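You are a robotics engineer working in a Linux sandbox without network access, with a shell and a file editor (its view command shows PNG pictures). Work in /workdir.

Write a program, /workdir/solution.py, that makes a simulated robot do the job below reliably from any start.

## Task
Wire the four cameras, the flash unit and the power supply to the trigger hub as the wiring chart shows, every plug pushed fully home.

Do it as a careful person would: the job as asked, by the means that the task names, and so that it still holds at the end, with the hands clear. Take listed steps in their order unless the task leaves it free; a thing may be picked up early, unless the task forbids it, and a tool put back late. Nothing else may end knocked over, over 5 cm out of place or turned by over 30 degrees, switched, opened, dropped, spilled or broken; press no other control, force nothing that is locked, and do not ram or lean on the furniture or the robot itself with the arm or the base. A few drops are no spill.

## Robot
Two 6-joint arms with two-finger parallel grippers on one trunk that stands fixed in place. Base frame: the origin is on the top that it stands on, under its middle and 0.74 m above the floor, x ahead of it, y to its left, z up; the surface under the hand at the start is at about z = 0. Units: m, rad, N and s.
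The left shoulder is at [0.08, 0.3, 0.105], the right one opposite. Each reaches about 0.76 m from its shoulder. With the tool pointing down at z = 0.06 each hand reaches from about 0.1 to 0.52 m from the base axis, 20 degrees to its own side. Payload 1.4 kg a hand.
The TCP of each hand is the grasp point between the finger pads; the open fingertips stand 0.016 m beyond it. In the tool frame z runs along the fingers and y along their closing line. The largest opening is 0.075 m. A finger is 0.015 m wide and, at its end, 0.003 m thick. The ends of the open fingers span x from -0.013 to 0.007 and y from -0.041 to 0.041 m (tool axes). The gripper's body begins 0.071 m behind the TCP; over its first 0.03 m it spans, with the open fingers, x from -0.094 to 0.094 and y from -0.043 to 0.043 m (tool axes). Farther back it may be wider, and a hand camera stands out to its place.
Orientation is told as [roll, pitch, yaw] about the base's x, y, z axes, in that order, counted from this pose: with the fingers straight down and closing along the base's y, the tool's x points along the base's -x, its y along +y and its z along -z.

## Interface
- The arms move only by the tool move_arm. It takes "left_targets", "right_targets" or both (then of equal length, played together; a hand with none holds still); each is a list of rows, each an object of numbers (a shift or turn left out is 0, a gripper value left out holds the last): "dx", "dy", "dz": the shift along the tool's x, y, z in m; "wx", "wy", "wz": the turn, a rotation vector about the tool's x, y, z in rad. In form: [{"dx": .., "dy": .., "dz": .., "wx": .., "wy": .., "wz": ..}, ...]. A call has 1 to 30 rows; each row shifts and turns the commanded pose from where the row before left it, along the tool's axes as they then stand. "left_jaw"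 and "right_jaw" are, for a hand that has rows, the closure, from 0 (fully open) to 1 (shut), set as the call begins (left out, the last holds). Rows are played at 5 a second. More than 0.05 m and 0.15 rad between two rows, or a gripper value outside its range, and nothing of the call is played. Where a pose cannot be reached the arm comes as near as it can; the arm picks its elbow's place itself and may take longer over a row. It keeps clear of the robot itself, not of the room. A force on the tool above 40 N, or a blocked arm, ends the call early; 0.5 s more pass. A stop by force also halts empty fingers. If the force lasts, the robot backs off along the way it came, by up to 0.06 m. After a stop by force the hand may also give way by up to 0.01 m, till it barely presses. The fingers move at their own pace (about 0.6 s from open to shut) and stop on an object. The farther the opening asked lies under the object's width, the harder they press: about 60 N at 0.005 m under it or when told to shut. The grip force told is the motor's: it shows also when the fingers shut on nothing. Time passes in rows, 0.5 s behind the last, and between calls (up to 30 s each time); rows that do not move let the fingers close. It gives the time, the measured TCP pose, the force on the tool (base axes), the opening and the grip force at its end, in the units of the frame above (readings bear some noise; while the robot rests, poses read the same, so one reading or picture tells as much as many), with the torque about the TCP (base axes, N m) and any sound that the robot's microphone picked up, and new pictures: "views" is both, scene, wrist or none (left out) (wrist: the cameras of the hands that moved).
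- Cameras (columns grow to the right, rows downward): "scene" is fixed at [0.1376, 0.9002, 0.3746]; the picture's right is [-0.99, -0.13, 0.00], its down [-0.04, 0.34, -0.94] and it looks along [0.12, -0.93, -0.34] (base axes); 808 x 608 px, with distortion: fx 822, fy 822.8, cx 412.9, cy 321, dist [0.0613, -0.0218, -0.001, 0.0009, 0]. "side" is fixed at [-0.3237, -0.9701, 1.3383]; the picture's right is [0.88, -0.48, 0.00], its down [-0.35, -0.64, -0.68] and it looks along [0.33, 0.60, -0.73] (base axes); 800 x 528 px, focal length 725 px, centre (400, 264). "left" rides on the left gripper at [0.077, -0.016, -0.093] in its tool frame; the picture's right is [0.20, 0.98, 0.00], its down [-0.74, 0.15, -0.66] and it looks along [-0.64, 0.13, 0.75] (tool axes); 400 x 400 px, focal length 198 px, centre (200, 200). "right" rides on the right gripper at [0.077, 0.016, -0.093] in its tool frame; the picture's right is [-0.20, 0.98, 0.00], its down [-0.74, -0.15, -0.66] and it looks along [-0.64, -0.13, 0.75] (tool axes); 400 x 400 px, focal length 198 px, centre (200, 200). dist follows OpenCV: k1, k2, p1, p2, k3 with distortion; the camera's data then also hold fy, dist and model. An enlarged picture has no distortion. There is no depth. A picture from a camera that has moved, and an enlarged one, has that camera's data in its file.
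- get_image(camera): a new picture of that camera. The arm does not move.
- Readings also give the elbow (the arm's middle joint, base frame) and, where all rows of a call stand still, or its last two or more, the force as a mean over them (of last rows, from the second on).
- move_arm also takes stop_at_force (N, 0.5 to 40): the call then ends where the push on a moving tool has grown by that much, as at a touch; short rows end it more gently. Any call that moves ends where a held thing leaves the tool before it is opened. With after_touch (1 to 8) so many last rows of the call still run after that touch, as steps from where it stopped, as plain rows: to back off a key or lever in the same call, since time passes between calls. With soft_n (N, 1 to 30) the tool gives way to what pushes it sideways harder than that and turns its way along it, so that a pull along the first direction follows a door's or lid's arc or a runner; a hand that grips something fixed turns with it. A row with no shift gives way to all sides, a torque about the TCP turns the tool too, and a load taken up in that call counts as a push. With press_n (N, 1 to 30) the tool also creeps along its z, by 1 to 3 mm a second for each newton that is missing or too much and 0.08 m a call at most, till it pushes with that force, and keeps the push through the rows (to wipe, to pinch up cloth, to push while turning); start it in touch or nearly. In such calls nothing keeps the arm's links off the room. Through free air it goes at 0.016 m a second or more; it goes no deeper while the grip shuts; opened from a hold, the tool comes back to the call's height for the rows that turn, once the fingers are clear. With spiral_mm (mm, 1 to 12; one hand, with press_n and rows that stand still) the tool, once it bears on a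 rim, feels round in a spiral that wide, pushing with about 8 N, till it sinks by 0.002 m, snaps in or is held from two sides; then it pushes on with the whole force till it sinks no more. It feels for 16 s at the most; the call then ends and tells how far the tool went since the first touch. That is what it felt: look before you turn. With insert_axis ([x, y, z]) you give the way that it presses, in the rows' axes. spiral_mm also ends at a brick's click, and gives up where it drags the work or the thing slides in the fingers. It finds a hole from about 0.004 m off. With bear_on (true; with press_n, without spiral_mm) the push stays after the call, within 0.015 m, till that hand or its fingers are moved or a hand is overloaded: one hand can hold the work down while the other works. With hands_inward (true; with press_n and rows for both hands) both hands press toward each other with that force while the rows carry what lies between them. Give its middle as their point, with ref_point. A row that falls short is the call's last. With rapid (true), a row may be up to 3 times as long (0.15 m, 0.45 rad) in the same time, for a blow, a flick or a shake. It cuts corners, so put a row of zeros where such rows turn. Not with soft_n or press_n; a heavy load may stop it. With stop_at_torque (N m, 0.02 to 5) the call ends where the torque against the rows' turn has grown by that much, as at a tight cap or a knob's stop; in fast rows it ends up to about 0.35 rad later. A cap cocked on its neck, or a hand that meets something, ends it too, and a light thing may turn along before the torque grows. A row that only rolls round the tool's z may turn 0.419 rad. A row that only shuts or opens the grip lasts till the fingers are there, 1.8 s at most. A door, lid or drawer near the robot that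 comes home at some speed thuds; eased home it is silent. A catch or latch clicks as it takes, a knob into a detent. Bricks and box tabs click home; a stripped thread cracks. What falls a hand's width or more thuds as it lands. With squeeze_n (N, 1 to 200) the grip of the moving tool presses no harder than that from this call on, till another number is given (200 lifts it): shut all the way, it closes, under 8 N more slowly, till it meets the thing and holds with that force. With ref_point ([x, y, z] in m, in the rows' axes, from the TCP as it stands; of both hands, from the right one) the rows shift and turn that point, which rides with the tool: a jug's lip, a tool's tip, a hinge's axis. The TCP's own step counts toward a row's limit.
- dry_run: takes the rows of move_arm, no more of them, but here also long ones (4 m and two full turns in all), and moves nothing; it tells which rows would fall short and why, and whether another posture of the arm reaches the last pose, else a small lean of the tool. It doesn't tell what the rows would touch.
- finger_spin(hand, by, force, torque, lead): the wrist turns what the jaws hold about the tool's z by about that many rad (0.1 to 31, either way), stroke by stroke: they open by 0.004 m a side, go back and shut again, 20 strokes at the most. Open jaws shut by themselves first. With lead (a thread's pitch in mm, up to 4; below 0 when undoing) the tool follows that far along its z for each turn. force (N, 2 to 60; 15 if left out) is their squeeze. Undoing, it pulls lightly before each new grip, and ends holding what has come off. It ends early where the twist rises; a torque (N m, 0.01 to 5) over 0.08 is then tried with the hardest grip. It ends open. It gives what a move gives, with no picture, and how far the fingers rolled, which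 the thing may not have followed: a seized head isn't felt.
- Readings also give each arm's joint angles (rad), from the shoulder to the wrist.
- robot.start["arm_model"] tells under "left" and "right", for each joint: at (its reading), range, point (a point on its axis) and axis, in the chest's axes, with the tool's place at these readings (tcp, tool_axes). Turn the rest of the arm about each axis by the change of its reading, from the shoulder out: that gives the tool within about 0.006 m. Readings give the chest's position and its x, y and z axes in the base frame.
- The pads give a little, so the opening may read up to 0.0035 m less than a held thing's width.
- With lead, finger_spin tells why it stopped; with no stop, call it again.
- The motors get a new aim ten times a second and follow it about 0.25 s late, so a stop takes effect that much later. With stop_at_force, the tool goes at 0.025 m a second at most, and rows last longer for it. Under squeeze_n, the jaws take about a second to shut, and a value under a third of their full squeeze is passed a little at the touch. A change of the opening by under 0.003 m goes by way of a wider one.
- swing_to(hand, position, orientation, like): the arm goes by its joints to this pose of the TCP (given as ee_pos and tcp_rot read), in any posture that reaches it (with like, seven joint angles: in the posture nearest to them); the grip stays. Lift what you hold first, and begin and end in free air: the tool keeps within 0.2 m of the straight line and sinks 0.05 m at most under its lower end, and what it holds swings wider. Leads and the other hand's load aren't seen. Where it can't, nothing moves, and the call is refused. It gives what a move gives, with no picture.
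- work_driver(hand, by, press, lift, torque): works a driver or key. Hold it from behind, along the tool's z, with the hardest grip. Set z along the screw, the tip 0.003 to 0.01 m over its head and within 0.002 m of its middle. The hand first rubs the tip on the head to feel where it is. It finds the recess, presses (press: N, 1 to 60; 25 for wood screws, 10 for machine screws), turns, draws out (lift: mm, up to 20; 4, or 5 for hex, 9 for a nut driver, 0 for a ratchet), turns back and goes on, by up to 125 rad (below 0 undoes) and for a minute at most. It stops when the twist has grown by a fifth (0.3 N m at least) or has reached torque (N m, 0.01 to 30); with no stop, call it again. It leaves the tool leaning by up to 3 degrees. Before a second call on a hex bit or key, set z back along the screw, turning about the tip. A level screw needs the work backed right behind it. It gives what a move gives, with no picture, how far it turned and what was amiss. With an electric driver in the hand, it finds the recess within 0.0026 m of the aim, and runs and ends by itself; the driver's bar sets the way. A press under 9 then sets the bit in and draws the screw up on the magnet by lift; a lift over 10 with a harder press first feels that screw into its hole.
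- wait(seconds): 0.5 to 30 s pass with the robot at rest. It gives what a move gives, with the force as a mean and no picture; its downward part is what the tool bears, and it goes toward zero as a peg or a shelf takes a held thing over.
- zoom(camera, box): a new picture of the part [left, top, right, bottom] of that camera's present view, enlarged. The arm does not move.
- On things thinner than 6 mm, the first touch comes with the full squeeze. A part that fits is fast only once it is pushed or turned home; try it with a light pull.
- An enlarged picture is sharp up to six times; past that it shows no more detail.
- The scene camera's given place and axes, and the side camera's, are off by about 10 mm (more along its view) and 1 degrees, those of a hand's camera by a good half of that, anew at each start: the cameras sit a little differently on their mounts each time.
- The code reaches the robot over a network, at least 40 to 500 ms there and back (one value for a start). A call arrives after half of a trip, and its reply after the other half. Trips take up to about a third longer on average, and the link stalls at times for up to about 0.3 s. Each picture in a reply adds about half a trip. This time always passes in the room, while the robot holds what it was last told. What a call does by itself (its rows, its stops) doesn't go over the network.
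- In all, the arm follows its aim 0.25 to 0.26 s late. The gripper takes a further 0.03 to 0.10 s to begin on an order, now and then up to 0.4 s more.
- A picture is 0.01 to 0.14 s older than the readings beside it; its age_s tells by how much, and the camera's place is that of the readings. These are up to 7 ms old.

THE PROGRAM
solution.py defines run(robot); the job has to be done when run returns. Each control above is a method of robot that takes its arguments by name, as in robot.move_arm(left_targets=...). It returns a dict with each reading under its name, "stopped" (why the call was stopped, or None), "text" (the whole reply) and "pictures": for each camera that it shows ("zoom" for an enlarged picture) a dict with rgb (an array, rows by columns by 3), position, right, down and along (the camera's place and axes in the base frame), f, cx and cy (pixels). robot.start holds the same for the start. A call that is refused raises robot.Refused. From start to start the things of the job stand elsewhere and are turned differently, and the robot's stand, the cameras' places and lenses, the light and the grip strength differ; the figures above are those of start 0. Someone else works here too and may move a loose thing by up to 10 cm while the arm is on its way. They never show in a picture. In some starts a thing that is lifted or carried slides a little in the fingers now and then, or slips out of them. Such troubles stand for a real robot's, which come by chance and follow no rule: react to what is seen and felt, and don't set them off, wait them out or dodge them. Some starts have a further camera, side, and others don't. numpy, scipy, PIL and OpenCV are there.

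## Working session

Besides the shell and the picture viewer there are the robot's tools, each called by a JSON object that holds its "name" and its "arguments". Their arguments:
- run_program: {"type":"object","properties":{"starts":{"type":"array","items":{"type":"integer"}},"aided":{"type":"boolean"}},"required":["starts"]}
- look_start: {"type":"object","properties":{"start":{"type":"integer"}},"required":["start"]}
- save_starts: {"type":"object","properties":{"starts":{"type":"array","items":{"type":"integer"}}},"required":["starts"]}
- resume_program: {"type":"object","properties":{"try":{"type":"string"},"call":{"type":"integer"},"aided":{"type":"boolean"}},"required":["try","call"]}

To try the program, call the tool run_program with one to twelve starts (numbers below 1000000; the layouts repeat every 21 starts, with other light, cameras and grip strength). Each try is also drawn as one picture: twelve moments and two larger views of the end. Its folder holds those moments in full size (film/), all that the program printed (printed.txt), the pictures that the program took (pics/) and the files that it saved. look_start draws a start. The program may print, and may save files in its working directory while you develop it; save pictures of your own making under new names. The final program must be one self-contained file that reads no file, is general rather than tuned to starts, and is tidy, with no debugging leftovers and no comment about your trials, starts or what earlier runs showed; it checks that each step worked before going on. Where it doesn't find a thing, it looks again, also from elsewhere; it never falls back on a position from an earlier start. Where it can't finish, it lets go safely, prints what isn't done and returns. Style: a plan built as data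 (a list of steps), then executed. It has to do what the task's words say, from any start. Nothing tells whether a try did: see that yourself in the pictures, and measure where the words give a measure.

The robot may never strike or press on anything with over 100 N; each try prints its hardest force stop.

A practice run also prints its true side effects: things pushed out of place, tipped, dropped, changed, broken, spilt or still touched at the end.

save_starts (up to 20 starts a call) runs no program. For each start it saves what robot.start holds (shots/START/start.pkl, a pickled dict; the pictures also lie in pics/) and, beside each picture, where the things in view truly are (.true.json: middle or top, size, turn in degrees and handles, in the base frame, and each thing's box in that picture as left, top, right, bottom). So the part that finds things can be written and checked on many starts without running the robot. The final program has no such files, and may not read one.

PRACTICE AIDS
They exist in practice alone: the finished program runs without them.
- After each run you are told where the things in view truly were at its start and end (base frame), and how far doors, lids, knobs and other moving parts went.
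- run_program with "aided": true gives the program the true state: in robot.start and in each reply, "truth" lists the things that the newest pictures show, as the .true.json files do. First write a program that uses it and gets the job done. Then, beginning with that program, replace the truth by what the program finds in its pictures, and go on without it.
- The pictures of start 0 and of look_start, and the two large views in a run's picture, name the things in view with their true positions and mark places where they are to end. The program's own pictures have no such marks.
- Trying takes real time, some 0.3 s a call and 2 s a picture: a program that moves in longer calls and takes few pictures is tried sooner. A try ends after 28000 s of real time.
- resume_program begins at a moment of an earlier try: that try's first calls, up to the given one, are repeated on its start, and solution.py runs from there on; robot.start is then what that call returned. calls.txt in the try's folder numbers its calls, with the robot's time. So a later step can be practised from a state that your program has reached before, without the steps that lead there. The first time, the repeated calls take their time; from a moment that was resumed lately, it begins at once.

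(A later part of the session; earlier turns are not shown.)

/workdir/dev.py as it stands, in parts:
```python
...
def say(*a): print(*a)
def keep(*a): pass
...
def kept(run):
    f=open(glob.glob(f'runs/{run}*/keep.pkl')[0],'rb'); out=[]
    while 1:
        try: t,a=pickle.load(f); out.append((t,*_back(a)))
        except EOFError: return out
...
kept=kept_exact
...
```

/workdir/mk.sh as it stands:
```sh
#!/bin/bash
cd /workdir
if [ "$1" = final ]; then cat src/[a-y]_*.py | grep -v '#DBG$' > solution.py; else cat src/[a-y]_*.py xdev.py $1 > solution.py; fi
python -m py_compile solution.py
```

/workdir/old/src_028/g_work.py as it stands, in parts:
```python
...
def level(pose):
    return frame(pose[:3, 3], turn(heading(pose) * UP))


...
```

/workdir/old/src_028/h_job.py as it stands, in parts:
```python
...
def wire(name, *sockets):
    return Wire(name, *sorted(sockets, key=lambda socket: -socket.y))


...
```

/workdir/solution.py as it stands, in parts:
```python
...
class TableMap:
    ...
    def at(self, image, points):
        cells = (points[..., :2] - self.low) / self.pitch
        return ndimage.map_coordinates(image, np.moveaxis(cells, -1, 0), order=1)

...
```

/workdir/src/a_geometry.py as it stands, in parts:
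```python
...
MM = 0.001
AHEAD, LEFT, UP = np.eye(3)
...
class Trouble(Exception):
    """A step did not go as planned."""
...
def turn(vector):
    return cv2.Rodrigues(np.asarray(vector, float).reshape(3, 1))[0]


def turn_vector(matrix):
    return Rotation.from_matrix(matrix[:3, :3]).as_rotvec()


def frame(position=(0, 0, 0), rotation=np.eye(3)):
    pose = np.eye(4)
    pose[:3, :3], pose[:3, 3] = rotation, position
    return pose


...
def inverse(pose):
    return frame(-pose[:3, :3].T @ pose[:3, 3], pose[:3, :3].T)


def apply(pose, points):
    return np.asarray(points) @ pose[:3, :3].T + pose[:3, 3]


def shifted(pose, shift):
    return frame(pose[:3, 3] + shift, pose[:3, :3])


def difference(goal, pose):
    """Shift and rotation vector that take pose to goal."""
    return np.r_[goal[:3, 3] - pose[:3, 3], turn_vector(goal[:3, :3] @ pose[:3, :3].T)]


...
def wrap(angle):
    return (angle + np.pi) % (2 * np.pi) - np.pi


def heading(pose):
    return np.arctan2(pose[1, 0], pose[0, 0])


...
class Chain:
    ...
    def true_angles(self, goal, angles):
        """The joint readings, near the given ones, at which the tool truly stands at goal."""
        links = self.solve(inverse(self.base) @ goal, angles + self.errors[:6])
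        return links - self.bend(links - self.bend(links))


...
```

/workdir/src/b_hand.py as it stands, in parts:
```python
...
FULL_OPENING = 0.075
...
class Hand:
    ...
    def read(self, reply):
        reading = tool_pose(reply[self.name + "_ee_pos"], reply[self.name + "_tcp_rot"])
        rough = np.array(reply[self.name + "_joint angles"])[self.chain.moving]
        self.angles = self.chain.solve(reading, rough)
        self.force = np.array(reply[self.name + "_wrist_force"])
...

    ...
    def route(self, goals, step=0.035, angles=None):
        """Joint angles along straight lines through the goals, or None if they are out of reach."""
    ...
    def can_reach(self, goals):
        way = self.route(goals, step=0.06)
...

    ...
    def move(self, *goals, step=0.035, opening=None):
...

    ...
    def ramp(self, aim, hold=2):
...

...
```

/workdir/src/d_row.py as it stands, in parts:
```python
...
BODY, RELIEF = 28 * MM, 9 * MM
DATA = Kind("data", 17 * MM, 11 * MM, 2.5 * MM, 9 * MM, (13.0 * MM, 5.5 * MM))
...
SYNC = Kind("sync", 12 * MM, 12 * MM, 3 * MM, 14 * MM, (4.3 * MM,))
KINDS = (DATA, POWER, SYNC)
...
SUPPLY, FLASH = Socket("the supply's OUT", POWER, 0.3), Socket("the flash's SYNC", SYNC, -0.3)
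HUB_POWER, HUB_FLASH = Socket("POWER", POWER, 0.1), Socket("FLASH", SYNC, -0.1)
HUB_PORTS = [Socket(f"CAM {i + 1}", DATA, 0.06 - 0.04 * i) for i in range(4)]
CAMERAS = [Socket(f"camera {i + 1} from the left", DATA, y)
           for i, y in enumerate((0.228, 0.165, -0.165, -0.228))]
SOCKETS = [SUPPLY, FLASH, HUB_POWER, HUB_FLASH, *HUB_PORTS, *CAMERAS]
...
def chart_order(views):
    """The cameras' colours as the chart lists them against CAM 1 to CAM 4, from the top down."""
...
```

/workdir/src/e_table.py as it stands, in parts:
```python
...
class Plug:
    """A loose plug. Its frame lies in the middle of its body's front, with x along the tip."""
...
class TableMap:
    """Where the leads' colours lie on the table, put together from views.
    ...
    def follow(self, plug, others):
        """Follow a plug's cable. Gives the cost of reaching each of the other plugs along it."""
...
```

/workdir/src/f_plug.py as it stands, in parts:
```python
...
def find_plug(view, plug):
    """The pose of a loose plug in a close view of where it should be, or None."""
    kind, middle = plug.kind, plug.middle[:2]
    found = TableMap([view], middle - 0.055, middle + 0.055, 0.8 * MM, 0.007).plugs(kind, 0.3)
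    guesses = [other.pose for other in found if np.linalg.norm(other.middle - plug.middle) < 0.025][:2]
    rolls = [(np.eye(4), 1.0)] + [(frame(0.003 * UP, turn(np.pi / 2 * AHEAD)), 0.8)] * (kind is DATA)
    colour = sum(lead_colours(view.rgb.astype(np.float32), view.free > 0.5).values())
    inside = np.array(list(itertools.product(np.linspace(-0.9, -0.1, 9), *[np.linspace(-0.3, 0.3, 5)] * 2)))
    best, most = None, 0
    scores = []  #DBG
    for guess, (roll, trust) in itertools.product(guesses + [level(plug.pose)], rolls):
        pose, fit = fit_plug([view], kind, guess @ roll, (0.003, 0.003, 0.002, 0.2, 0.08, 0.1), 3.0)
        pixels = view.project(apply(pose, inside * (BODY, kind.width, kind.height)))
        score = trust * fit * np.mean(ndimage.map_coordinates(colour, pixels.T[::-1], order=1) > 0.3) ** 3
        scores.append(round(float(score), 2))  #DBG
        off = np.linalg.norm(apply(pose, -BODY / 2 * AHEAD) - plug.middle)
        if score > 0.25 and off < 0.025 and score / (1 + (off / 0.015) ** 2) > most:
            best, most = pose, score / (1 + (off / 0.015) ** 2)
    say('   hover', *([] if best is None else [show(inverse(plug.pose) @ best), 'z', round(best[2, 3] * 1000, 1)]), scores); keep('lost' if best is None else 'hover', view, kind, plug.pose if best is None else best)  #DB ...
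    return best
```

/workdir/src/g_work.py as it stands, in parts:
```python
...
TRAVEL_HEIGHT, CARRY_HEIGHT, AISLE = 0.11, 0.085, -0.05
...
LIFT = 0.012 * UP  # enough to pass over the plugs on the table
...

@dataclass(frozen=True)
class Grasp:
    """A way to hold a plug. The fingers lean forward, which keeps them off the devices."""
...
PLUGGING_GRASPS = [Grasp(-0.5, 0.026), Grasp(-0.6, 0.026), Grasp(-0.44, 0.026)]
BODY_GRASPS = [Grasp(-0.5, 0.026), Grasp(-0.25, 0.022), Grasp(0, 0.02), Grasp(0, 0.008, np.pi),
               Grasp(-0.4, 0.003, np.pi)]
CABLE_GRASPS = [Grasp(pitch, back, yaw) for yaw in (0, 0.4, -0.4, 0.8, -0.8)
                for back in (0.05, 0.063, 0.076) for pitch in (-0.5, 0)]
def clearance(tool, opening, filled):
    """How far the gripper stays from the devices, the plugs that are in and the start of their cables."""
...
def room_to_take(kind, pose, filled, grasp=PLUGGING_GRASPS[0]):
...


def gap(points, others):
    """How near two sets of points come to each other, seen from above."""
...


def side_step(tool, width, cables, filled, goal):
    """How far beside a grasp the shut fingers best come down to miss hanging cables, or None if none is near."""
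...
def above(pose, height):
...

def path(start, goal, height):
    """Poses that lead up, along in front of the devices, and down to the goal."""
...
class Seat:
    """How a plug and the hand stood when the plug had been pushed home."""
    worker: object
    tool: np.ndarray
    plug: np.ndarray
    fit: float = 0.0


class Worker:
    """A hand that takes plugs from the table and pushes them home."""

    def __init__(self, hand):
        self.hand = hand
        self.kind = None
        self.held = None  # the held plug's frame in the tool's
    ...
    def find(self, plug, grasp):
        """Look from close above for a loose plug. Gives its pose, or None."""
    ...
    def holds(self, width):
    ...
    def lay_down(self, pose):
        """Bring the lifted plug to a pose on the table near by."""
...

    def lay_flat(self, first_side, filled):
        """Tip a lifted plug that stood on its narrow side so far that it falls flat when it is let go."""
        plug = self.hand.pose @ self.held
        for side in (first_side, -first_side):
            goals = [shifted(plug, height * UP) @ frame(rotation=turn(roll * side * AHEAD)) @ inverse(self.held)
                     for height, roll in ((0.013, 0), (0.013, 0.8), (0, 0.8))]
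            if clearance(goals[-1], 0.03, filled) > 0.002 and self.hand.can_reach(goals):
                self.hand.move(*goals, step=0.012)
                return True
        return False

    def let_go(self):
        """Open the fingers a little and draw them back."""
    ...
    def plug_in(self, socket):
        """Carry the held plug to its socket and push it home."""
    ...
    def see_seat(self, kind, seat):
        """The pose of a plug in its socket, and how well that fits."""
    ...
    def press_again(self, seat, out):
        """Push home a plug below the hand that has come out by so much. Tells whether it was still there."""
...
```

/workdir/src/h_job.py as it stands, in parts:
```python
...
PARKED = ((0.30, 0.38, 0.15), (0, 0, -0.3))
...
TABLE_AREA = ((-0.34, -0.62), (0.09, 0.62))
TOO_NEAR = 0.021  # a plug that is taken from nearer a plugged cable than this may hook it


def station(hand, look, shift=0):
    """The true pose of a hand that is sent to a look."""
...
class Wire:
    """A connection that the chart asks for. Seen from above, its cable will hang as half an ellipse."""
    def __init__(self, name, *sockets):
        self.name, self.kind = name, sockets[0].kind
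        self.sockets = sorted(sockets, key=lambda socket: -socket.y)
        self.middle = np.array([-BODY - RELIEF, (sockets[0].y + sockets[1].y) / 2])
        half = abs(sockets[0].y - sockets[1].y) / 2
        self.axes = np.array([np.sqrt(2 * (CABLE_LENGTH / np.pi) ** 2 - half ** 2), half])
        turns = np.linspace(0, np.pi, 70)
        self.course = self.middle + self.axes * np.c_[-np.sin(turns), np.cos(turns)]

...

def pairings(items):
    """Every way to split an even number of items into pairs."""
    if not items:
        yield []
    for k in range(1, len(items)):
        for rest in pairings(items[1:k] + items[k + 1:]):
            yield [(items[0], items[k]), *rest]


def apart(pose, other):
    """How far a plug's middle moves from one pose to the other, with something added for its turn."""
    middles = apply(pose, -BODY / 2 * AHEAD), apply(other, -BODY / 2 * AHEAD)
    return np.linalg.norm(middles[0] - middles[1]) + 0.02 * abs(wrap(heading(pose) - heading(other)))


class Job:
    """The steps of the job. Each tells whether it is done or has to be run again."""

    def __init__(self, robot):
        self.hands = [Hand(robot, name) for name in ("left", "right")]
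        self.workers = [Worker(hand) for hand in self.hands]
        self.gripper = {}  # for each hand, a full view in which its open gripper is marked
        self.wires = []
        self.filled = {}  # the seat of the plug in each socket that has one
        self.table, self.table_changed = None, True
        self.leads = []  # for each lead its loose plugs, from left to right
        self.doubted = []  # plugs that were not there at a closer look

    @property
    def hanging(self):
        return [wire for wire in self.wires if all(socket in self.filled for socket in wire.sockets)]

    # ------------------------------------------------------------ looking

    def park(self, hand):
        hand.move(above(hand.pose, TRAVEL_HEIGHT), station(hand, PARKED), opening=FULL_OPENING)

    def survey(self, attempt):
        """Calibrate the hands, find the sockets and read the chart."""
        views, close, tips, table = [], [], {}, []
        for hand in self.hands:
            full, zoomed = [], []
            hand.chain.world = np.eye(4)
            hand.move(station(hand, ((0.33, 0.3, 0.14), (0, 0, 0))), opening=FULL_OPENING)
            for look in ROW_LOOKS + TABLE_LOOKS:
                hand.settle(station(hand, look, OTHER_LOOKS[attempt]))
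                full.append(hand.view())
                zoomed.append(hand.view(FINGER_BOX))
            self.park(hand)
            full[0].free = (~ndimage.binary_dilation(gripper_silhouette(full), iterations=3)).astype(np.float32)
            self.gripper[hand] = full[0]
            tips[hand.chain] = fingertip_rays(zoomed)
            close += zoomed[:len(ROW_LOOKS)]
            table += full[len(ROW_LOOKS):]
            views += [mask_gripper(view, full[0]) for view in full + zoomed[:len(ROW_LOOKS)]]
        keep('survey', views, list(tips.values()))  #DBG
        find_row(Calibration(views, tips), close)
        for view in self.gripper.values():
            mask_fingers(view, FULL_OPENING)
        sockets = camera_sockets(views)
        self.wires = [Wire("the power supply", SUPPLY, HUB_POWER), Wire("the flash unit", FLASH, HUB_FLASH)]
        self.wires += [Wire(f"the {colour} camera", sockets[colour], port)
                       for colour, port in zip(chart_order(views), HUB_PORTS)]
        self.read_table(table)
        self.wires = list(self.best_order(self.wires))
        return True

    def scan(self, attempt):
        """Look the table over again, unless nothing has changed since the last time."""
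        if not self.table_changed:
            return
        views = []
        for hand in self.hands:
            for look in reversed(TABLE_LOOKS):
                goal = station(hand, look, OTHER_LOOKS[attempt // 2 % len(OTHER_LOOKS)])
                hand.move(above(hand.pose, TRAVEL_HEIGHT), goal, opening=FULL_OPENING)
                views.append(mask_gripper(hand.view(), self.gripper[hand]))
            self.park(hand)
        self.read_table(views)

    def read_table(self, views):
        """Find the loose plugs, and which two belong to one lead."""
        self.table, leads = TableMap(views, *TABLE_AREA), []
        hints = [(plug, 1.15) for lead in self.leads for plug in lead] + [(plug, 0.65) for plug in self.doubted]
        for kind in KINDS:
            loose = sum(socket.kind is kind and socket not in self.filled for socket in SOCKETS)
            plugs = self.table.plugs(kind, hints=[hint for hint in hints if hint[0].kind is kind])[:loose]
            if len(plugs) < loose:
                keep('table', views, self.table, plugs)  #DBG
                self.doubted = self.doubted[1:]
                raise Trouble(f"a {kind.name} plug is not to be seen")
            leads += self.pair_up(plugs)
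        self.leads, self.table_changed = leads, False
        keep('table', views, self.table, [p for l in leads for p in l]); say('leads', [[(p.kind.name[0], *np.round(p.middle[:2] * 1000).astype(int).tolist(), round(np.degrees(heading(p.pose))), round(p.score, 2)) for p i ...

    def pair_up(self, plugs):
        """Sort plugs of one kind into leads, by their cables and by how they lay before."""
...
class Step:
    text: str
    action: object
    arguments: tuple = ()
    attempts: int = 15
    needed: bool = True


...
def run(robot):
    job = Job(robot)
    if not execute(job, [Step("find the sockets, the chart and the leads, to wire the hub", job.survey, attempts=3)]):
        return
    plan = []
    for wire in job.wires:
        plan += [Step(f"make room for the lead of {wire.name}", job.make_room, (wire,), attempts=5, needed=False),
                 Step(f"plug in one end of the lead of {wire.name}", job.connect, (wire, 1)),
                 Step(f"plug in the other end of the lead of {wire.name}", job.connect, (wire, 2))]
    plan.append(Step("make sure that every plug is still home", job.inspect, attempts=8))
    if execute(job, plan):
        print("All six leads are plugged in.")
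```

```bash
cd /workdir && sed -i 's/if score > 0.25 and off < 0.025/if score > 0.2 and off < 0.025/' src/f_plug.py && python - <<'E'
s=open('src/h_job.py').read()
def between(a,b,new):
    global s
    i=s.index(a); j=s.index(b,i); s=s[:i]+new+s[j:]
s=s.replace("TOO_NEAR = 0.021  # a plug that is taken from nearer a plugged cable than this may hook it\n","")
between("        self.course = self.middle","def pairings(",'''        self.loop = self.middle + self.axes * np.c_[-np.sin(turns), np.cos(turns)]

    def course(self, filled):
        """Points above which the lead hangs when these sockets are filled."""
        ends = [socket.y for socket in self.sockets if socket in filled]
        straight = np.arange(0, BODY + RELIEF if len(ends) == 2 else 0.11, 0.005)
        points = np.array([(-x, y) for y in ends for x in straight]).reshape(-1, 2)
        return np.r_[points, self.loop] if len(ends) == 2 else points

    def blocks(self, plug):
        """Whether this wire's plugs leave the fingers no room to take a loose one."""
        return room_to_take(plug.kind, plug.pose, self.sockets) < min(0.003, room_to_take(plug.kind, plug.pose, ()))

    def hindrance(self, plug):
        """How much harder this wire makes it to take a loose plug."""
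        inside = np.linalg.norm((plug.middle[:2] - self.middle) / self.axes) < 1
        return 3 * self.blocks(plug) + covered(plug.pose, self.course(self.sockets)) + 0.15 * inside


def covered(pose, cables):
    """From 1 for a plug right under cables to 0 for one well away from them."""
    return np.exp(-(gap(apply(pose, np.outer(np.linspace(-0.045, 0.005, 8), AHEAD)), cables) / 0.022) ** 2)


''')
between("def apart(pose, other):","class Job:",'''def pair_up(table, plugs):
    """Sort plugs of one kind into leads, each from left to right, by their cables and by how they lie."""
    costs = np.array([table.follow(plug, plugs) for plug in plugs])
    costs = np.minimum((costs + costs.T) / 2, 25)
    for i, j in np.ndindex(costs.shape):
        beside = inverse(plugs[i].pose) @ plugs[j].pose
        costs[i, j] += min(np.hypot(beside[0, 3], abs(beside[1, 3]) - 0.068) / 0.004, 8)
    say('  pairing', sorted(round(float(sum(costs[pair] for pair in pairs)), 1) for pairs in pairings(list(range(len(plugs)))))[:3])  #DBG
    best = min(pairings(list(range(len(plugs)))), key=lambda pairs: sum(costs[pair] for pair in pairs))
    return [sorted([plugs[i] for i in pair], key=lambda plug: -plug.middle[1]) for pair in best]


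def find_leads(table):
    """The two plugs of each lead on the table."""
    leads = []
    for kind in KINDS:
        count = sum(socket.kind is kind for socket in SOCKETS)
        plugs = table.plugs(kind)[:count]
        if len(plugs) < count:
            raise Trouble(f"a {kind.name} plug is not to be seen")
        leads += pair_up(table, plugs)
    return leads


def best_order(wires, leads):
    """The wires with a lead for each, so ordered that few loose plugs get covered by cables."""
    covers = np.array([[sum(map(wire.hindrance, lead)) for lead in leads] for wire in wires])
    drag = np.array([[((wire.middle[1] - (lead[0].middle[1] + lead[1].middle[1]) / 2) / 0.1) ** 2
                      if lead[0].kind is wire.kind else np.inf for lead in leads] for wire in wires])
    numbers = np.arange(len(wires))
    orders = np.array(list(itertools.permutations(numbers)))
    earlier, later = np.triu_indices(len(wires), 1)
    options = []
    for choice in orders[np.isfinite(drag[numbers, orders].sum(axis=1))]:
        costs = covers[orders[:, earlier], choice[orders[:, later]]].sum(axis=1)
        options.append((costs.min() + drag[numbers, choice].sum(), orders[costs.argmin()], choice))
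    _, order, choice = min(options, key=lambda option: option[0])
    say('order', round(_, 2), [(wires[i].name.split()[1], round(leads[choice[i]][0].middle[1] * 1000)) for i in order])  #DBG
    return {wires[i]: leads[choice[i]] for i in order}


def apart(pose, other):
    """How far a plug's middle moves from one pose to the other, with something added for its turn."""
    middles = apply(pose, -BODY / 2 * AHEAD), apply(other, -BODY / 2 * AHEAD)
    return np.linalg.norm(middles[0] - middles[1]) + 0.02 * abs(wrap(heading(pose) - heading(other)))


def mismatch(plug, found):
    """How unlikely it is that something found on the table is this plug."""
    moved = apart(plug.pose, found.pose)
    return (min(moved / 0.005, 2.5) + (moved / 0.07) ** 2) * (1 if plug.seen else 0.3) + 20 * max(0.75 - found.score, 0)


''')
between("        self.wires = []\n","    # ------------------------------------------------------------ looking",'''        self.wires = []
        self.loose = {}  # the plug on the table for each socket that is empty
        self.filled = {}  # the seat of the plug in each other socket
        self.table, self.table_changed = None, False
        self.doubted = []  # where a closer look showed no plug

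    def cables(self, filled):
        return np.concatenate([wire.course(filled) for wire in self.wires])

''')
s=s.replace('''        hand.move(above(hand.pose, TRAVEL_HEIGHT), station(hand, PARKED), opening=FULL_OPENING)
''','''        if hand.route([above(hand.pose, TRAVEL_HEIGHT), station(hand, PARKED)]) is None:
            hand.ramp(hand.last_high)
        hand.move(above(hand.pose, TRAVEL_HEIGHT))
        hand.move(station(hand, PARKED), opening=FULL_OPENING)
''')
between('''        self.wires = [Wire("the power supply"''',"    def scan(self",'''        wires = [Wire("the power supply", SUPPLY, HUB_POWER), Wire("the flash unit", FLASH, HUB_FLASH)]
        wires += [Wire(f"the {colour} camera", sockets[colour], port)
                  for colour, port in zip(chart_order(views), HUB_PORTS)]
        self.table = TableMap(table, *TABLE_AREA)
        leads = best_order(wires, find_leads(self.table))
        self.wires = list(leads)
        self.loose = {socket: plug for wire, lead in leads.items() for socket, plug in zip(wire.sockets, lead)}
        keep('table', table, self.table, list(self.loose.values())); say('leads', [(round(s.y * 1000), *np.round(p.middle[:2] * 1000).astype(int).tolist(), round(np.degrees(heading(p.pose))), round(p.score, 2)) for s, p in self.loose.items()])  #DBG
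        return True

''')
s=s.replace("        self.read_table(views)\n","        self.track(views)\n")
between("    def read_table(self","@dataclass\nclass Step",'''    def track(self, views):
        """Find the loose plugs again, and tell which is which by where each lay before."""
        self.table, self.table_changed = TableMap(views, *TABLE_AREA), False
        for kind in KINDS:
            known = [plug for plug in self.loose.values() if plug.kind is kind]
            hints = [(plug, 1.15) for plug in known] + [(plug, 0.65) for plug in self.doubted if plug.kind is kind]
            found = self.table.plugs(kind, hints=hints)[:len(known) + 3] if known else []
            costs = [[mismatch(plug, other) for other in found] + [8 if plug.seen else 12] * len(known) for plug in known]
            for i, j in zip(*linear_sum_assignment(np.reshape(costs, (len(known), len(found) + len(known))))):
                if j < len(found):
                    known[i].pose, known[i].score, known[i].seen = found[j].pose, found[j].score, True
                if j >= len(found) or costs[i][j] > 3: say('   match', kind.name, known[i].middle * 1000, j < len(found), round(costs[i][j], 1))  #DBG
        keep('table', views, self.table, list(self.loose.values())); say('leads', [(round(s.y * 1000), *np.round(p.middle[:2] * 1000).astype(int).tolist(), round(np.degrees(heading(p.pose))), round(p.score, 2)) for s, p in self.loose.items()])  #DBG

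    # ------------------------------------------------------------ choosing

    def next_sockets(self, wire):
        """The sockets with which a wire can go on, the better one first.

        A plug that is carried past its partner would turn the lead over.
        """
        empty = [socket for socket in wire.sockets if socket in self.loose]
        if len(empty) == 1:
            return empty
        outward, cost = {}, {}
        for side, socket, other in zip((1, -1), empty, empty[::-1]):
            plug, partner = self.loose[socket], self.loose[other]
            awkward = ((room_to_take(plug.kind, plug.pose, self.filled) < 0.002)
                       + 0.5 * (room_to_take(partner.kind, partner.pose, [socket]) < 0.004))
            outward[socket] = side * (socket.y - plug.middle[1])
            cost[socket] = abs(outward[socket] - 0.06) + max(-outward[socket], 0) + 0.2 * awkward
        return [socket for socket in sorted(empty, key=cost.get) if outward[socket] >= min(-0.02, max(outward.values()))]

    def can_bring(self, worker, grasp, plug, goal, room=0.002, ask=True):
        """Whether a hand can take a plug in this way and bring it to a goal."""
        start, end = level(plug.pose) @ grasp.tool(plug.kind), goal @ grasp.tool(plug.kind)
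        if (room_to_take(plug.kind, level(plug.pose), self.filled, grasp) < room
                or clearance(end, plug.kind.width, ()) < 0.0044):
            return False
        onward = path(start, end, CARRY_HEIGHT) if end[2, 3] > 0.035 else [shifted(end, LIFT), end]
        goals = path(worker.hand.pose, start, TRAVEL_HEIGHT) + onward
        return worker.hand.can_reach(goals) if ask else worker.hand.route(goals, 0.1) is not None

    def way(self, plug, goal, grasps, ask=True):
        """The first hand and grasp with which a plug can be brought to a goal, or None."""
        middle = apply(inverse(self.hands[0].chain.world), (plug.middle + goal[:3, 3]) / 2)
        workers = sorted(self.workers, key=lambda worker: -worker.hand.side * middle[1])
        return next(((worker, grasp) for grasp in grasps for worker in workers
                     if self.can_bring(worker, grasp, plug, goal, ask=ask)), None)

    def better_spots(self, socket):
        """Poses near that of a socket's plug from which it will be easy to take in its turn, the best first."""
        plug, spots = self.loose[socket], []
        earlier = itertools.takewhile(lambda wire: socket not in wire.sockets, self.wires)
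        filled_then = {*self.filled, *(other for wire in earlier for other in wire.sockets)}
        cables, cables_then = self.cables(self.filled), self.cables(filled_then)
        others = np.reshape([other.middle for other in self.loose.values() if other is not plug], (-1, 3))
        clutter = ndimage.uniform_filter(sum(self.table.lying.values()), 25)
        now = heading(plug.pose)
        for x, y in itertools.product(np.arange(-0.22, -0.055, 0.0125), np.arange(-0.1, 0.11, 0.0125)):
            middle = np.array([x, np.clip(plug.middle[1], -0.35, 0.35) + y, plug.kind.height / 2])
            shift = middle - plug.middle
            trail = plug.middle + np.outer(np.linspace(0.3, 1, 12), shift)
            crossing = max(min(gap(plug.middle[None], cables), 0.015) - gap(trail, cables), 0)
            cost = (np.linalg.norm(shift) / 0.05 + 3 * self.table.at(clutter, middle[None])[0] + crossing / 0.003
                    + 4 * np.exp(-(gap(trail, others) / 0.035) ** 2))
            for angle in {0, np.clip(now + 7 * shift @ level(plug.pose)[:3, 1], -0.6, 0.6)}:
                pose = frame(middle, turn(angle * UP)) @ frame(BODY / 2 * AHEAD)
                if np.linalg.norm(shift) > 0.025:
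                    spots.append((cost + 0.5 * abs(wrap(angle - now)) + covered(pose, cables_then), pose))
        for _, pose in sorted(spots, key=lambda spot: spot[0]):
            sprung = frame(0.7 * pose[:3, 3] + 0.3 * plug.pose[:3, 3],
                           turn((heading(pose) + np.clip(0.4 * wrap(now - heading(pose)), -0.3, 0.3)) * UP))
            if (all(room_to_take(plug.kind, end, filled_then) > 0.006 for end in (pose, sprung))
                    and self.way(Plug(plug.kind, sprung), frame(socket.place), PLUGGING_GRASPS[:2], ask=False)):
                yield pose

    # ------------------------------------------------------------ doing

    def take(self, worker, grasp, plug, goal):
        """Take a loose plug, if a closer look shows it as it seemed to lie."""
        expected, self.table_changed = plug.pose, True
        pose = worker.find(plug, grasp)
        if pose is None or min(self.loose.values(), key=lambda other: apart(other.pose, pose)) is not plug:
            self.doubted = self.doubted[-2:] + [Plug(plug.kind, expected)]
            plug.seen = False
            raise Trouble("the plug is no longer where it was seen")
        plug.pose = pose
        if apart(pose, expected) > 0.02 or not self.can_bring(worker, grasp, plug, goal, room=0.001):
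            self.table_changed = False
            raise Trouble("the plug lies otherwise than it seemed")
        plug.seen, self.doubted = False, []
        tool = level(pose) @ grasp.tool(plug.kind)
        worker.take(pose, grasp, side_step(tool, plug.kind.width, self.cables(self.filled), self.filled, goal))

    def rearrange(self, socket, grasps):
        """Move a socket's plug to where it is easier to take."""
        plug = self.loose[socket]
        for goal in itertools.islice(self.better_spots(socket), 0, 24, 4):
            way = self.way(plug, goal, grasps)
            if way:
                worker, grasp = way
                say('RELAY', plug.kind.name, plug.middle * 1000, round(np.degrees(heading(plug.pose))), '->', apply(goal, -BODY / 2 * AHEAD) * 1000, round(np.degrees(heading(goal))), worker.hand.name, grasp.pitch, grasp.back, round(grasp.yaw, 1), socket.name)  #DBG
                self.take(worker, grasp, plug, goal)
                worker.lay_down(goal)
                plug.pose = goal
                return
        self.table_changed = True
        raise Trouble("no hand can take the plug as it lies")

    def make_room(self, attempt, wire):
        """Move aside the other leads' plugs that this wire's would block."""
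        self.scan(attempt)
        blocked = [socket for socket, plug in self.loose.items() if socket not in wire.sockets and wire.blocks(plug)]
        if blocked:
            self.rearrange(blocked[attempt % len(blocked)], BODY_GRASPS + CABLE_GRASPS)
        return not blocked

    def connect(self, attempt, wire, count):
        """Plug in an end of a wire, after which so many of its two are in."""
        if sum(socket in self.filled for socket in wire.sockets) >= count:
            return True
        self.scan(attempt)
        sockets = self.next_sockets(wire)
        socket = sockets[attempt // 4 % len(sockets)]
        plug, goal = self.loose[socket], frame(socket.place)
        way = self.way(plug, goal, PLUGGING_GRASPS)
        if attempt % 4 == 3 or way is None:
            self.rearrange(socket, CABLE_GRASPS + BODY_GRASPS if attempt % 8 == 3 else BODY_GRASPS + CABLE_GRASPS)
            return False
        worker, grasp = way
        say('PLACE', plug.kind.name, plug.middle * 1000, round(np.degrees(heading(plug.pose))), '->', socket.name, worker.hand.name, grasp.pitch, round(gap(plug.middle[None], self.cables(self.filled)) * 1000))  #DBG
        self.take(worker, grasp, plug, goal)
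        if plug.kind is DATA and worker.holds(DATA.height) and worker.lay_flat((-1) ** attempt, self.filled):
            say('TROUBLE laid flat')  #DBG
            return False
        lifted = worker.hand.pose
        try:
            seat = worker.plug_in(socket)
        except Trouble:
            worker.put_back(lifted)
            raise
        self.filled[socket] = seat
        del self.loose[socket]
        worker.let_go()
        seat.plug, seat.fit = worker.see_seat(socket.kind, seat)
        return True

    def make_sure(self, socket):
        """Look at a plug that is in, and push it home again if a tug at its cable has shifted it."""
        seat = self.filled[socket]
        pose, fit = seat.worker.see_seat(socket.kind, seat)
        if seat.matches(pose, fit):
            return
        if not seat.worker.press_again(seat, np.clip(seat.plug[0, 3] - pose[0, 3], 0, 0.005)):
            del self.filled[socket]
            self.loose[socket] = Plug(socket.kind, frame((-0.02, socket.y, socket.kind.height / 2)), seen=False)
            self.table_changed = True
            raise Trouble(f"the plug has come out of {socket.name}")
        seat.worker.let_go()
        seat.fit = 0
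        seat.plug, seat.fit = seat.worker.see_seat(socket.kind, seat)

    def inspect(self, attempt):
        """Make sure of every plug, after putting back any that has come out."""
        if not all(self.connect(attempt, wire, count) for wire in self.wires for count in (1, 2)):
            return False
        for worker in self.workers:
            for socket in sorted(self.filled, key=lambda socket: socket.y * worker.hand.side):
                if self.filled[socket].worker is worker:
                    self.make_sure(socket)
            self.park(worker.hand)
        return True

    def clear_hands(self):
        """Let go of what is held and take both hands out of the way."""
        for worker in self.workers:
            hand = worker.hand
            for _ in range(3):
                try:
                    if worker.held is not None:
                        worker.let_go()
                    if np.linalg.norm(difference(station(hand, PARKED), hand.pose)[:3]) > 0.03:
                        self.park(hand)
                    break
                except Trouble as trouble:
                    print(trouble)
                    say('TROUBLE clearing', trouble)  #DBG


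''')
s=s.replace("attempts: int = 15","attempts: int = 16").replace("job.inspect, attempts=8)","job.inspect)")
open('src/h_job.py','w').write(s)

s=open('src/g_work.py').read()
s=s.replace('''    fit: float = 0.0

''','''    fit: float = 0.0

    def matches(self, pose, fit):
        """Whether a plug that is seen at this pose is still home."""
        tilt = turn_vector(inverse(self.plug) @ pose)[1]
        return (pose[0, 3] > max(self.plug[0, 3] - 1.1 * MM, -1.3 * MM)
                and max(abs(heading(pose)), abs(tilt)) < 0.044 and fit > max(0.7 * self.fit, 0.45))

''')
s=s.replace('''    def lay_flat(self''','''    def put_back(self, lifted):
        """Take the plug, if it is still held, back down to where the hand had just lifted it."""
        if self.hand.opening > 0.8 * MM:
            way = path(self.hand.pose, lifted, CARRY_HEIGHT) if self.hand.pose[2, 3] > 0.035 else []
            self.hand.move(*way, shifted(lifted, -0.8 * LIFT), step=0.025)

    def lay_flat(self''')
open('src/g_work.py','w').write(s)
E
./mk.sh && cat > u30.py <<'E'
from dev import *
import io,contextlib
class R:
    def dry_run(s,**k): return dict(text='')
def job_of(run,s,idx=1):
    r=R(); r.start=pickle.load(open(f'shots/{s%21}/start.pkl','rb')); J=Job(r); K=kept(run); V=K[idx][1]
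    for h,v in zip(J.hands,(V[0],V[-1])):
        h.chain=v.chain; h.angles=h.aim=h.chain.true_angles(station(h,PARKED),h.chain.home)
    wires=[Wire('the power',SUPPLY,HUB_POWER),Wire('the flash',FLASH,HUB_FLASH)]+[Wire('the '+n,CAMERAS[c],HUB_PORTS[p]) for n,c,p in(('red',0,0),('green',1,1),('blue',3,2),('yellow',2,3))]
    J.table=TableMap(V,*TABLE_AREA); L=best_order(wires,find_leads(J.table)); J.wires=list(L)
    J.loose={so:p for w,l in L.items() for so,p in zip(w.sockets,l)}
    return J,K
P=lambda pose:f'{(apply(pose,-BODY/2*AHEAD)*1000).round()[:2]} {round(np.degrees(heading(pose)))}'
if __name__=='__main__':
  for run in sys.argv[1:]:
    s=int(run.split('start')[1]); print('==',run); t=time.time(); J,K=job_of(run,s)
    for w in J.wires:
        for so,p in J.loose.items():
            if so not in w.sockets and w.blocks(p):
                t=time.time(); g=next(J.better_spots(so),None); part=next(J.loose[o] for x in J.wires if so in x.sockets for o in x.sockets if o is not so)
                print('   ',w.name,'blocks',so.name,P(p.pose),'->',g is not None and P(g),'partner',P(part.pose),round(time.time()-t,1))
                if g is not None: p.pose=g
        for k in(0,1):
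            so=J.next_sockets(w)[0]; p=J.loose[so]; way=J.way(p,frame(so.place),PLUGGING_GRASPS)
            tool=p.pose@PLUGGING_GRASPS[0].tool(p.kind); a=side_step(tool,p.kind.width,J.cables(J.filled),J.filled,frame(so.place))
            if way is None or a is not None and abs(a).max()>0.004: print('      ',w.name,k,P(p.pose),'->',round(so.y*1000),'NOWAY' if way is None else '', a if a is None else (a*1000).round())
            J.filled[so]=1; del J.loose[so]
E
python u30.py 029_start{0,1,2,3,5,7,9,11,12,13,16,18} 026_start{4,8} 2>&1 | grep -v pairing
```

```text
== 029_start0
order 7.68 [('yellow', -5), ('green', 79), ('red', 194), ('power', 379), ('blue', -165), ('flash', -316)]
       the blue 1 [ -89. -165.] 15 -> -20  [  5. -17.  -0.]
== 029_start1
order 10.53 [('yellow', -26), ('green', 95), ('power', 241), ('red', 210), ('blue', -169), ('flash', -291)]
    the green blocks POWER [-55. 174.] -5 -> [-82. 111.] 0 partner [-50. 241.] -5 0.2
       the blue 1 [-130. -169.] -30 -> -20  [-4. -8. -0.]
== 029_start2
order 7.22 [('green', 90), ('yellow', -168), ('blue', -39), ('flash', -345), ('red', 237), ('power', 354)]
       the red 0 [-93. 170.] 10 -> 60  [-2.  9.  0.]
== 029_start3
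order 9.23 [('yellow', 29), ('red', 199), ('green', 72), ('power', 412), ('blue', -129), ('flash', -304)]
       the green 0 [-70.  72.] -20 -> 165  [ 4. 11.  0.]
       the power 0 [ 11. 344.] 0 -> 100 NOWAY None
       the blue 1 [ -96. -129.] 25 -> -20  [-5. 11.  0.]
== 029_start5
order 6.07 [('red', 197), ('green', 102), ('power', 279), ('blue', -161), ('yellow', -46), ('flash', -286)]
       the power 1 [-124.  209.] 0 -> 100  [ 0. 18.  0.]
       the blue 1 [ -24. -229.] 0 -> -228 NOWAY None
== 029_start7
order 6.62 [('yellow', -141), ('flash', -208), ('blue', 69), ('red', 215), ('green', 85), ('power', 374)]
== 029_start9
order 15.77 [('yellow', 25), ('green', 89), ('power', 256), ('red', 200), ('blue', -163), ('flash', -348)]
    the yellow blocks CAM 3 [ -58. -163.] 10 -> [ -82. -125.] 0 partner [ -44. -229.] 10 0.2
    the green blocks POWER [-28. 190.] -10 -> [-57. 215.] -2 partner [-16. 256.] -10 0.2
       the flash 0 [ -21. -348.] 15 -> -100 NOWAY None
== 029_start11
order 9.27 [('yellow', -20), ('green', 91), ('red', 229), ('power', 340), ('blue', -175), ('flash', -298)]
    the yellow blocks CAM 3 [ -38. -175.] -10 -> [ -95. -200.] 0 partner [ -48. -243.] -10 0.2
       the red 0 [-85. 160.] -5 -> 60  [ 2. 18.  0.]
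== 029_start12
order 6.0 [('yellow', -35), ('green', 84), ('red', 229), ('power', 379), ('blue', -163), ('flash', -274)]
       the blue 1 [-129. -163.] 5 -> -20  [  1. -12.  -0.]
== 029_start13
order 9.87 [('yellow', -25), ('green', 129), ('power', 255), ('red', 194), ('blue', -159), ('flash', -311)]
    the green blocks POWER [-31. 195.] 30 -> [-70. 207.] 0 partner [-63. 255.] 30 0.5
       the red 0 [-171.  130.] -25 -> 60  [ 8. 16.  0.]
       the blue 1 [-131. -159.] 35 -> -20  [ 10. -15.  -0.]
== 029_start16
order 11.74 [('yellow', -176), ('blue', -11), ('green', 94), ('flash', -309), ('red', 227), ('power', 387)]
       the blue 1 [-100.  -79.] -5 -> -228  [ -2. -18.  -0.]
    the green blocks CAM 1 [-56. 161.] -15 -> [-82. 186.] 0 partner [-41. 227.] -15 0.3
== 029_start18
order 5.54 [('blue', -144), ('yellow', -29), ('flash', -309), ('red', 202), ('green', 154), ('power', 342)]
       the yellow 1 [-101.  -29.] 35 -> -60  [-7. 10.  0.]
       the flash 0 [ -34. -309.] 30 -> -100 NOWAY None
       the flash 1 [  -0. -368.] 30 -> -300 NOWAY None
== 026_start4
order 7.66 [('yellow', -24), ('red', 200), ('green', 89), ('power', 252), ('blue', -150), ('flash', -328)]
       the blue 1 [-130. -150.] 5 -> -20  [  2. -18.  -0.]
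== 026_start8
order 7.92 [('yellow', -43), ('green', 92), ('red', 206), ('power', 356), ('blue', -161), ('flash', -273)]
    the green blocks CAM 1 [-54. 139.] 5 -> [-82. 114.] 0 partner [-59. 206.] 5 0.2
       the blue 1 [-163. -161.] 35 -> -20  [ 5. -7. -0.]
```

```bash
cd /workdir && cat > u31.py <<'E'
from u30 import *
import re,u30,dev
out=[]
for run in sys.argv[1:]:
    s=int(run.split('start')[1]); print('==',run); 
    with contextlib.redirect_stdout(io.StringIO()): J,K=job_of(run,s)
    J.loose={i:p for i,p in enumerate(J.loose.values())}; cur=None
    class S(int):
        y=property(lambda s:s/1000)
    J.loose={S(i):p for i,p in J.loose.items()}
    for l in open(f'runs/{run}/dbg.txt'):
        n=[float(x) for x in re.findall(r'-?\d+\.?\d*',l)]
        if l.startswith(('PLACE','RELAY')):
            cur=min((k for k in J.loose if J.loose[k].kind.name==l.split()[1]),key=lambda k:np.linalg.norm(J.loose[k].middle[:2]*1000-n[:2])); J.loose[cur].seen=False
            d=np.linalg.norm(J.loose[cur].middle[:2]*1000-n[:2])
            if d>8: print('   !! far',round(d),l[:60])
            if l[0]=='R': J.loose[cur].pose=frame(np.array(n[4:7])/1000,turn(np.radians(n[7])*UP))@frame(BODY/2*AHEAD)
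        if 'HOME' in l: del J.loose[cur]; print('  home',cur,l.split('after')[0][7:])
        m=re.match(r'\s+\[(\d+) table',l)
        if m and int(m[1])>1:
            b=io.StringIO(); old={k:p.pose for k,p in J.loose.items()}
            with contextlib.redirect_stdout(b): J.track(K[int(m[1])][1])
            mv=[f'{k}:{P(old[k])}>{P(p.pose)} {p.score:.2f}' for k,p in J.loose.items() if apart(old[k],p.pose)>0.022]
            if mv or 'False' in b.getvalue(): print('   ',m[1],' | '.join(mv),[x for x in b.getvalue().split('\n') if 'False' in x])
E
(python u31.py 029_start{0,1,3,5} > v/o1.txt 2>&1 & python u31.py 029_start{7,9,11,16} > v/o2.txt 2>&1; wait); cat v/o1.txt v/o2.txt | cut -c1-260
```

```text
== 029_start0
  home 1 camera 3 from the left 
    12 3:[-144.   21.] -35>[-156.  -50.] -50 0.83 []
  home 0 CAM 4 
    20 3:[-156.  -50.] -50>[-129.  -84.] -45 0.85 []
  home 2 camera 2 from the left 
    31 3:[-129.  -84.] -45>[-143.  -85.] -80 0.84 []
    37 3:[ -58. -122.] -34>[ -75. -114.] -60 0.93 []
  home 3 CAM 2 
  home 4 camera 1 from the left 
    54 5:[-205.  167.] -20>[-184.  129.] -75 0.91 []
    57 5:[-220.  129.] -34>[-226.  121.] -90 0.96 []
  home 5 CAM 1 
  home 7 POWER 
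    73 6:[-106.  379.] 20>[-105.  344.] 75 0.96 []
  home 6 the supply's OUT 
  home 9 camera 4 from the left 
    89 8:[-108. -214.] 0>[ -60. -181.] 5 0.92 []
    94 8:[ -70. -119.] 0>[ -75. -131.] 25 1.03 []
    99 8:[ -70. -106.] 0>[ -93. -106.] 35 0.91 []
  home 8 CAM 3 
  home 10 FLASH 
    115 11:[ -74. -383.] 5>[ -83. -341.] -60 0.97 []
    122 11:[ -83. -341.] -60>[-116. -353.] -75 0.98 []
  home 11 the flash's SYNC 
== 029_start1
  home 1 camera 3 from the left 
    12 8:[-151. -204.] -45>[-124. -261.] -55 0.78 []
  home 0 CAM 4 
  home 2 camera 2 from the left 
  home 3 CAM 2 
    49 4:[-58. 275.] 10>[-78. 294.] 35 0.98 | 5:[-82. 295.] 0>[-73. 321.] 20 0.99 | 7:[-164.  195.] 10>[-151.  206.] -150 0.67 []
  home 6 camera 1 from the left 
    62 4:[-75. 294.] 35>[-49. 314.] 80 0.92 ['   match data [-142.5  207.5    5.5] False 8']
   !! far 107 RELAY data [-170.  -141.3    5.5] -85 -> [ -82.5 -116.3    5
    64 9:[ -82. -116.] 0>[-160. -246.] -45 0.85 ['   match data [-142.5  207.5    5.5] False 8']
   !! far 81 PLACE data [-62.5 221.2   5.5] 55 -> CAM 1 left -0.6 

   !! far 86 RELAY data [-60.6 232.9   7.4] 47 -> [-82.5 245.4   5.5] 34 
    69 7:[-82. 245.] 34>[-59. 241.] 30 0.89 []
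    74 7:[-95. 266.] 34>[-56. 221.] 5 0.88 []
    77 7:[-70. 246.] 0>[-58. 229.] 170 0.97 []
  home 7 CAM 1 
    85 4:[-59. 324.] 55>[-105.  231.] 75 1.00 ['   match power [-67.5 340.    6. ] False 8']
    89 4:[-132.  244.] 34>[-121.  191.] 110 0.94 | 5:[-68. 340.] 25>[-135.  242.] 80 0.98 []
    92 5:[-158.  230.] 34>[-158.  239.] 85 0.98 []
  home 5 the supply's OUT 
    100 4:[-123.  190.] 105>[-105.  211.] 140 0.84 []
== 029_start3
  home 9 camera 4 from the left 
  home 8 CAM 3 
    25 1:[-51.  35.] -15>[-73.  42.] 35 0.86 []
  home 1 camera 3 from the left 
  home 0 CAM 4 
    41 5:[-89.   6.] -15>[-130.  -83.] -60 0.78 []
  home 3 CAM 1 
  home 2 camera 1 from the left 
    60 4:[-129.   32.] -5>[-126.   60.] -60 0.87 []
    63 4:[-82. 122.] -32>[-114.   95.] -45 0.81 []
    68 4:[-82. 120.] -29>[-93.  79.] -45 0.76 []
   !! far 10 PLACE data [-96.3  87.5   5.5] -30 -> camera 2 from the left
    73 4:[-93.  79.] -45>[-78. 109.] -25 0.85 []
    80 4:[-78. 109.] -25>[-68. 137.] -15 0.91 []
  home 4 camera 2 from the left 
    96 5:[ -70. -119.] 0>[-106. -101.] -55 0.91 []
== 029_start5
    4 7:[ -24. -229.] 0>[ -33. -249.] -5 0.83 []
  home 9 camera 3 from the left 
    12 8:[-81. -46.] -35>[-71. -51.] 25 0.81 []
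  home 8 CAM 4 
  home 1 CAM 1 
  home 0 camera 1 from the left 
    42 3:[-138.   15.] -50>[-153.   -4.] -35 0.94 []
  home 2 camera 2 from the left 
  home 3 CAM 2 
  home 4 the supply's OUT 
    67 5:[-156.  255.] 5>[-123.  220.] -45 0.99 []
    70 5:[-120.  258.] 0>[-109.  240.] -40 0.99 []
  home 5 POWER 
  home 6 CAM 3 
    89 7:[ -31. -249.] -5>[ -45. -231.] -40 0.96 []
  home 7 camera 4 from the left 
  home 10 FLASH 
    105 11:[ -99. -350.] -20>[ -96. -335.] -65 0.96 []
  home 11 the flash's SYNC 
== 029_start7
  home 0 CAM 4 
    9 1:[-118. -208.] 10>[-108. -191.] -35 0.96 []
  home 4 camera 3 from the left 
    18 5:[-45.   5.] -15>[-84. -78.] -20 0.88 []
    23 5:[ -70. -102.] 0>[ -85. -133.] -50 0.95 []
    32 5:[-82. -11.] 0>[-80. -34.] 10 0.83 []
    39 3:[ -44. -274.] 0>[ -54. -304.] -10 0.97 []
  home 3 the flash's SYNC 
  home 2 FLASH 
    55 1:[ -81. -223.] -60>[ -56. -180.] -40 0.85 | 5:[-79. -34.] 10>[-84. -61.] 5 0.93 []
  home 5 CAM 3 
    73 1:[-220. -141.] -34>[-224. -179.] -100 0.75 | 9:[-114.   24.] 10>[-105.   44.] 15 0.88 []
   !! far 26 PLACE data [-198.8 -187.5    5.5] 115 -> camera 4 from the l
   !! far 25 PLACE data [-201.3 -186.3    5.5] 115 -> camera 4 from the l
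   !! far 24 PLACE data [-201.3 -186.3    5.5] 115 -> camera 4 from the l
   !! far 25 RELAY data [-198.8 -183.8    5.5] 110 -> [-207.5 -221.3    5
   !! far 33 PLACE data [-198.3 -189.6   13.3] -60 -> camera 4 from the l
    85 1:[-208. -221.] 34>[-240. -201.] -105 0.81 []
   !! far 33 PLACE data [-236.3 -217.5    6.3] 78 -> camera 4 from the le
    88 1:[-208. -201.] -34>[-240. -201.] -105 0.83 []
   !! far 48 PLACE data [-227.6 -218.2   12.1] -72 -> camera 4 from the l
    92 1:[-208. -175.] -34>[-238. -209.] -100 0.79 []
== 029_start9
  home 1 camera 3 from the left 
    12 0:[-41.  25.] -10>[-41.  16.] 30 0.88 []
  home 0 CAM 4 
  home 2 camera 2 from the left 
    34 7:[-189.  181.] 15>[-154.  161.] -15 0.92 []
  home 3 CAM 2 
    42 7:[-154.  161.] -15>[-138.  101.] -20 0.84 []
    44 4:[-58. 294.] 0>[-19. 256.] -10 0.99 []
    52 4:[-57. 312.] -19>[-100.  310.] -30 0.85 | 5:[-55. 280.] 0>[-61. 282.] -60 0.99 []
  home 6 camera 1 from the left 
  home 7 CAM 1 
  home 5 POWER 
    79 4:[-100.  310.] -30>[-88. 245.] 85 0.99 []
    82 4:[-120.  258.] 34>[-123.  250.] 95 0.99 []
    85 4:[-145.  238.] 34>[-140.  229.] 95 0.96 []
    88 4:[-170.  229.] 34>[-176.  220.] 105 0.99 []
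    92 4:[-158.  245.] 34>[-148.  244.] 90 0.96 []
    95 4:[-170.  231.] 34>[-146.  237.] 85 0.94 []
    98 4:[-170.  225.] 34>[-141.  229.] 80 0.99 []
    101 4:[-170.  229.] 34>[-163.  232.] 90 0.99 []
    104 4:[-182.  258.] 34>[-178.  251.] 95 0.99 []
    107 4:[-208.  245.] 34>[-205.  230.] 95 0.98 []
    110 4:[-182.  243.] 34>[-189.  231.] 85 0.99 []
    113 4:[-220.  231.] 34>[-231.  211.] 110 0.98 []
    116 4:[-208.  224.] 34>[-211.  216.] 95 0.94 []
    121 4:[-208.  241.] 34>[-215.  250.] 95 0.98 []
    124 4:[-195.  275.] 34>[-205.  257.] 95 0.96 []
== 029_start11
  home 1 camera 3 from the left 
    12 0:[-48. -19.] -20>[-43. -24.] 25 0.94 []
  home 0 CAM 4 
  home 2 camera 2 from the left 
    31 3:[-106.   22.] 15>[-98.  29.] -40 0.99 []
  home 5 CAM 2 
    39 4:[-78. 229.] -5>[-75. 220.] 45 0.98 []
  home 4 camera 1 from the left 
  home 3 CAM 1 
  home 7 POWER 
    67 6:[-138.  340.] 30>[-133.  312.] 70 0.57 []
  home 6 the supply's OUT 
  home 9 camera 4 from the left 
    83 8:[ -70. -215.] -10>[ -49. -204.] -10 0.95 []
    99 8:[ -61. -229.] 10>[ -41. -210.] 30 0.94 []
== 029_start16
  home 3 camera 3 from the left 
    12 2:[-95. -11.] -5>[-89. -15.] 40 0.84 []
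  home 2 CAM 4 
  home 9 CAM 1 
    31 8:[-43. 227.] -15>[-38. 221.] 30 0.99 []
  home 8 camera 1 from the left 
  home 4 camera 2 from the left 
  home 5 CAM 2 
  home 11 POWER 
    63 10:[ 19. 387.] -35>[-21. 320.] 45 0.95 []
    66 10:[-58. 320.] 34>[-21. 319.] 50 0.93 []
  home 10 the supply's OUT 
  home 1 camera 4 from the left 
    85 0:[ -69. -213.] -15>[ -48. -205.] -15 0.96 []
    92 0:[ -48. -205.] -15>[ -78. -225.] 10 0.89 []
  home 0 CAM 3 
  home 6 FLASH 
    108 7:[ -58. -376.] -10>[ -68. -336.] -60 0.97 []
  home 7 the flash's SYNC 
```

```bash
cd /workdir && cat > u32.py <<'E'
import re,glob,numpy as np
np.set_printoptions(precision=2,suppress=True,linewidth=200)
Y={"the supply's OUT":300,"the flash's SYNC":-300,'POWER':100,'FLASH':-100,'CAM 1':60,'CAM 2':20,'CAM 3':-20,'CAM 4':-60,'camera 1 from the left':228,'camera 2 from the left':165,'camera 3 from the left':-165,'camera 4 from the left':-228}
PART={300:100,-300:-100,228:60,165:20,-165:-60,-228:-20}; PART.update({v:k for k,v in PART.items()})
D=[]
for d in sorted(glob.glob('runs/02[89]_start*')):
    if d.endswith(('029_start7','029_start11')): continue
    first=None; n=0
    for l in open(d+'/dbg.txt'):
        if 'HOME' in l:
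            y=Y[l.split('HOME ')[1].split(' after')[0]]; first=y if first is None else None; n=0
        if first is not None and l.startswith(('PLACE','RELAY')):
            v=[float(x) for x in re.findall(r'-?\d+\.?\d*',l)]; s=np.sign(PART[first]-first)
            D.append((s*(v[1]-first),v[0],s*v[3],n,abs(first))); n+=l[0]=='R'
D=np.array(D)
import matplotlib
E
python - <<'E'
exec(open('/workdir/u32.py').read().replace('import matplotlib',''))
import cv2
im=np.full((600,900,3),255,np.uint8)
for d,x,h,n,f in D:
    p=np.array([100+d*2.4,60-x*2.2]); q=p+22*np.array([np.sin(np.radians(h)),-np.cos(np.radians(h))])
    cv2.arrowedLine(im,tuple(map(int,p)),tuple(map(int,q)),(0,0,255) if n else (255,0,0),1,cv2.LINE_AA,tipLength=.25)
cv2.line(im,(100,60),(100,140),(0,0,0),3); cv2.line(im,(0,60),(900,60),(0,0,0),1)
cv2.imwrite('/workdir/v/a.png',im)
A=np.c_[np.ones(len(D)),D[:,0]/100,-D[:,1]/100]; ok=(D[:,0]>10)&(abs(D[:,2])<120); c=np.linalg.lstsq(A[ok],D[ok,2],rcond=None)[0]; print(c,np.std(D[ok,2]-A[ok]@c),ok.sum())
E
```

```text
[-6.87 10.39 35.02] 34.167649151773766 103
```

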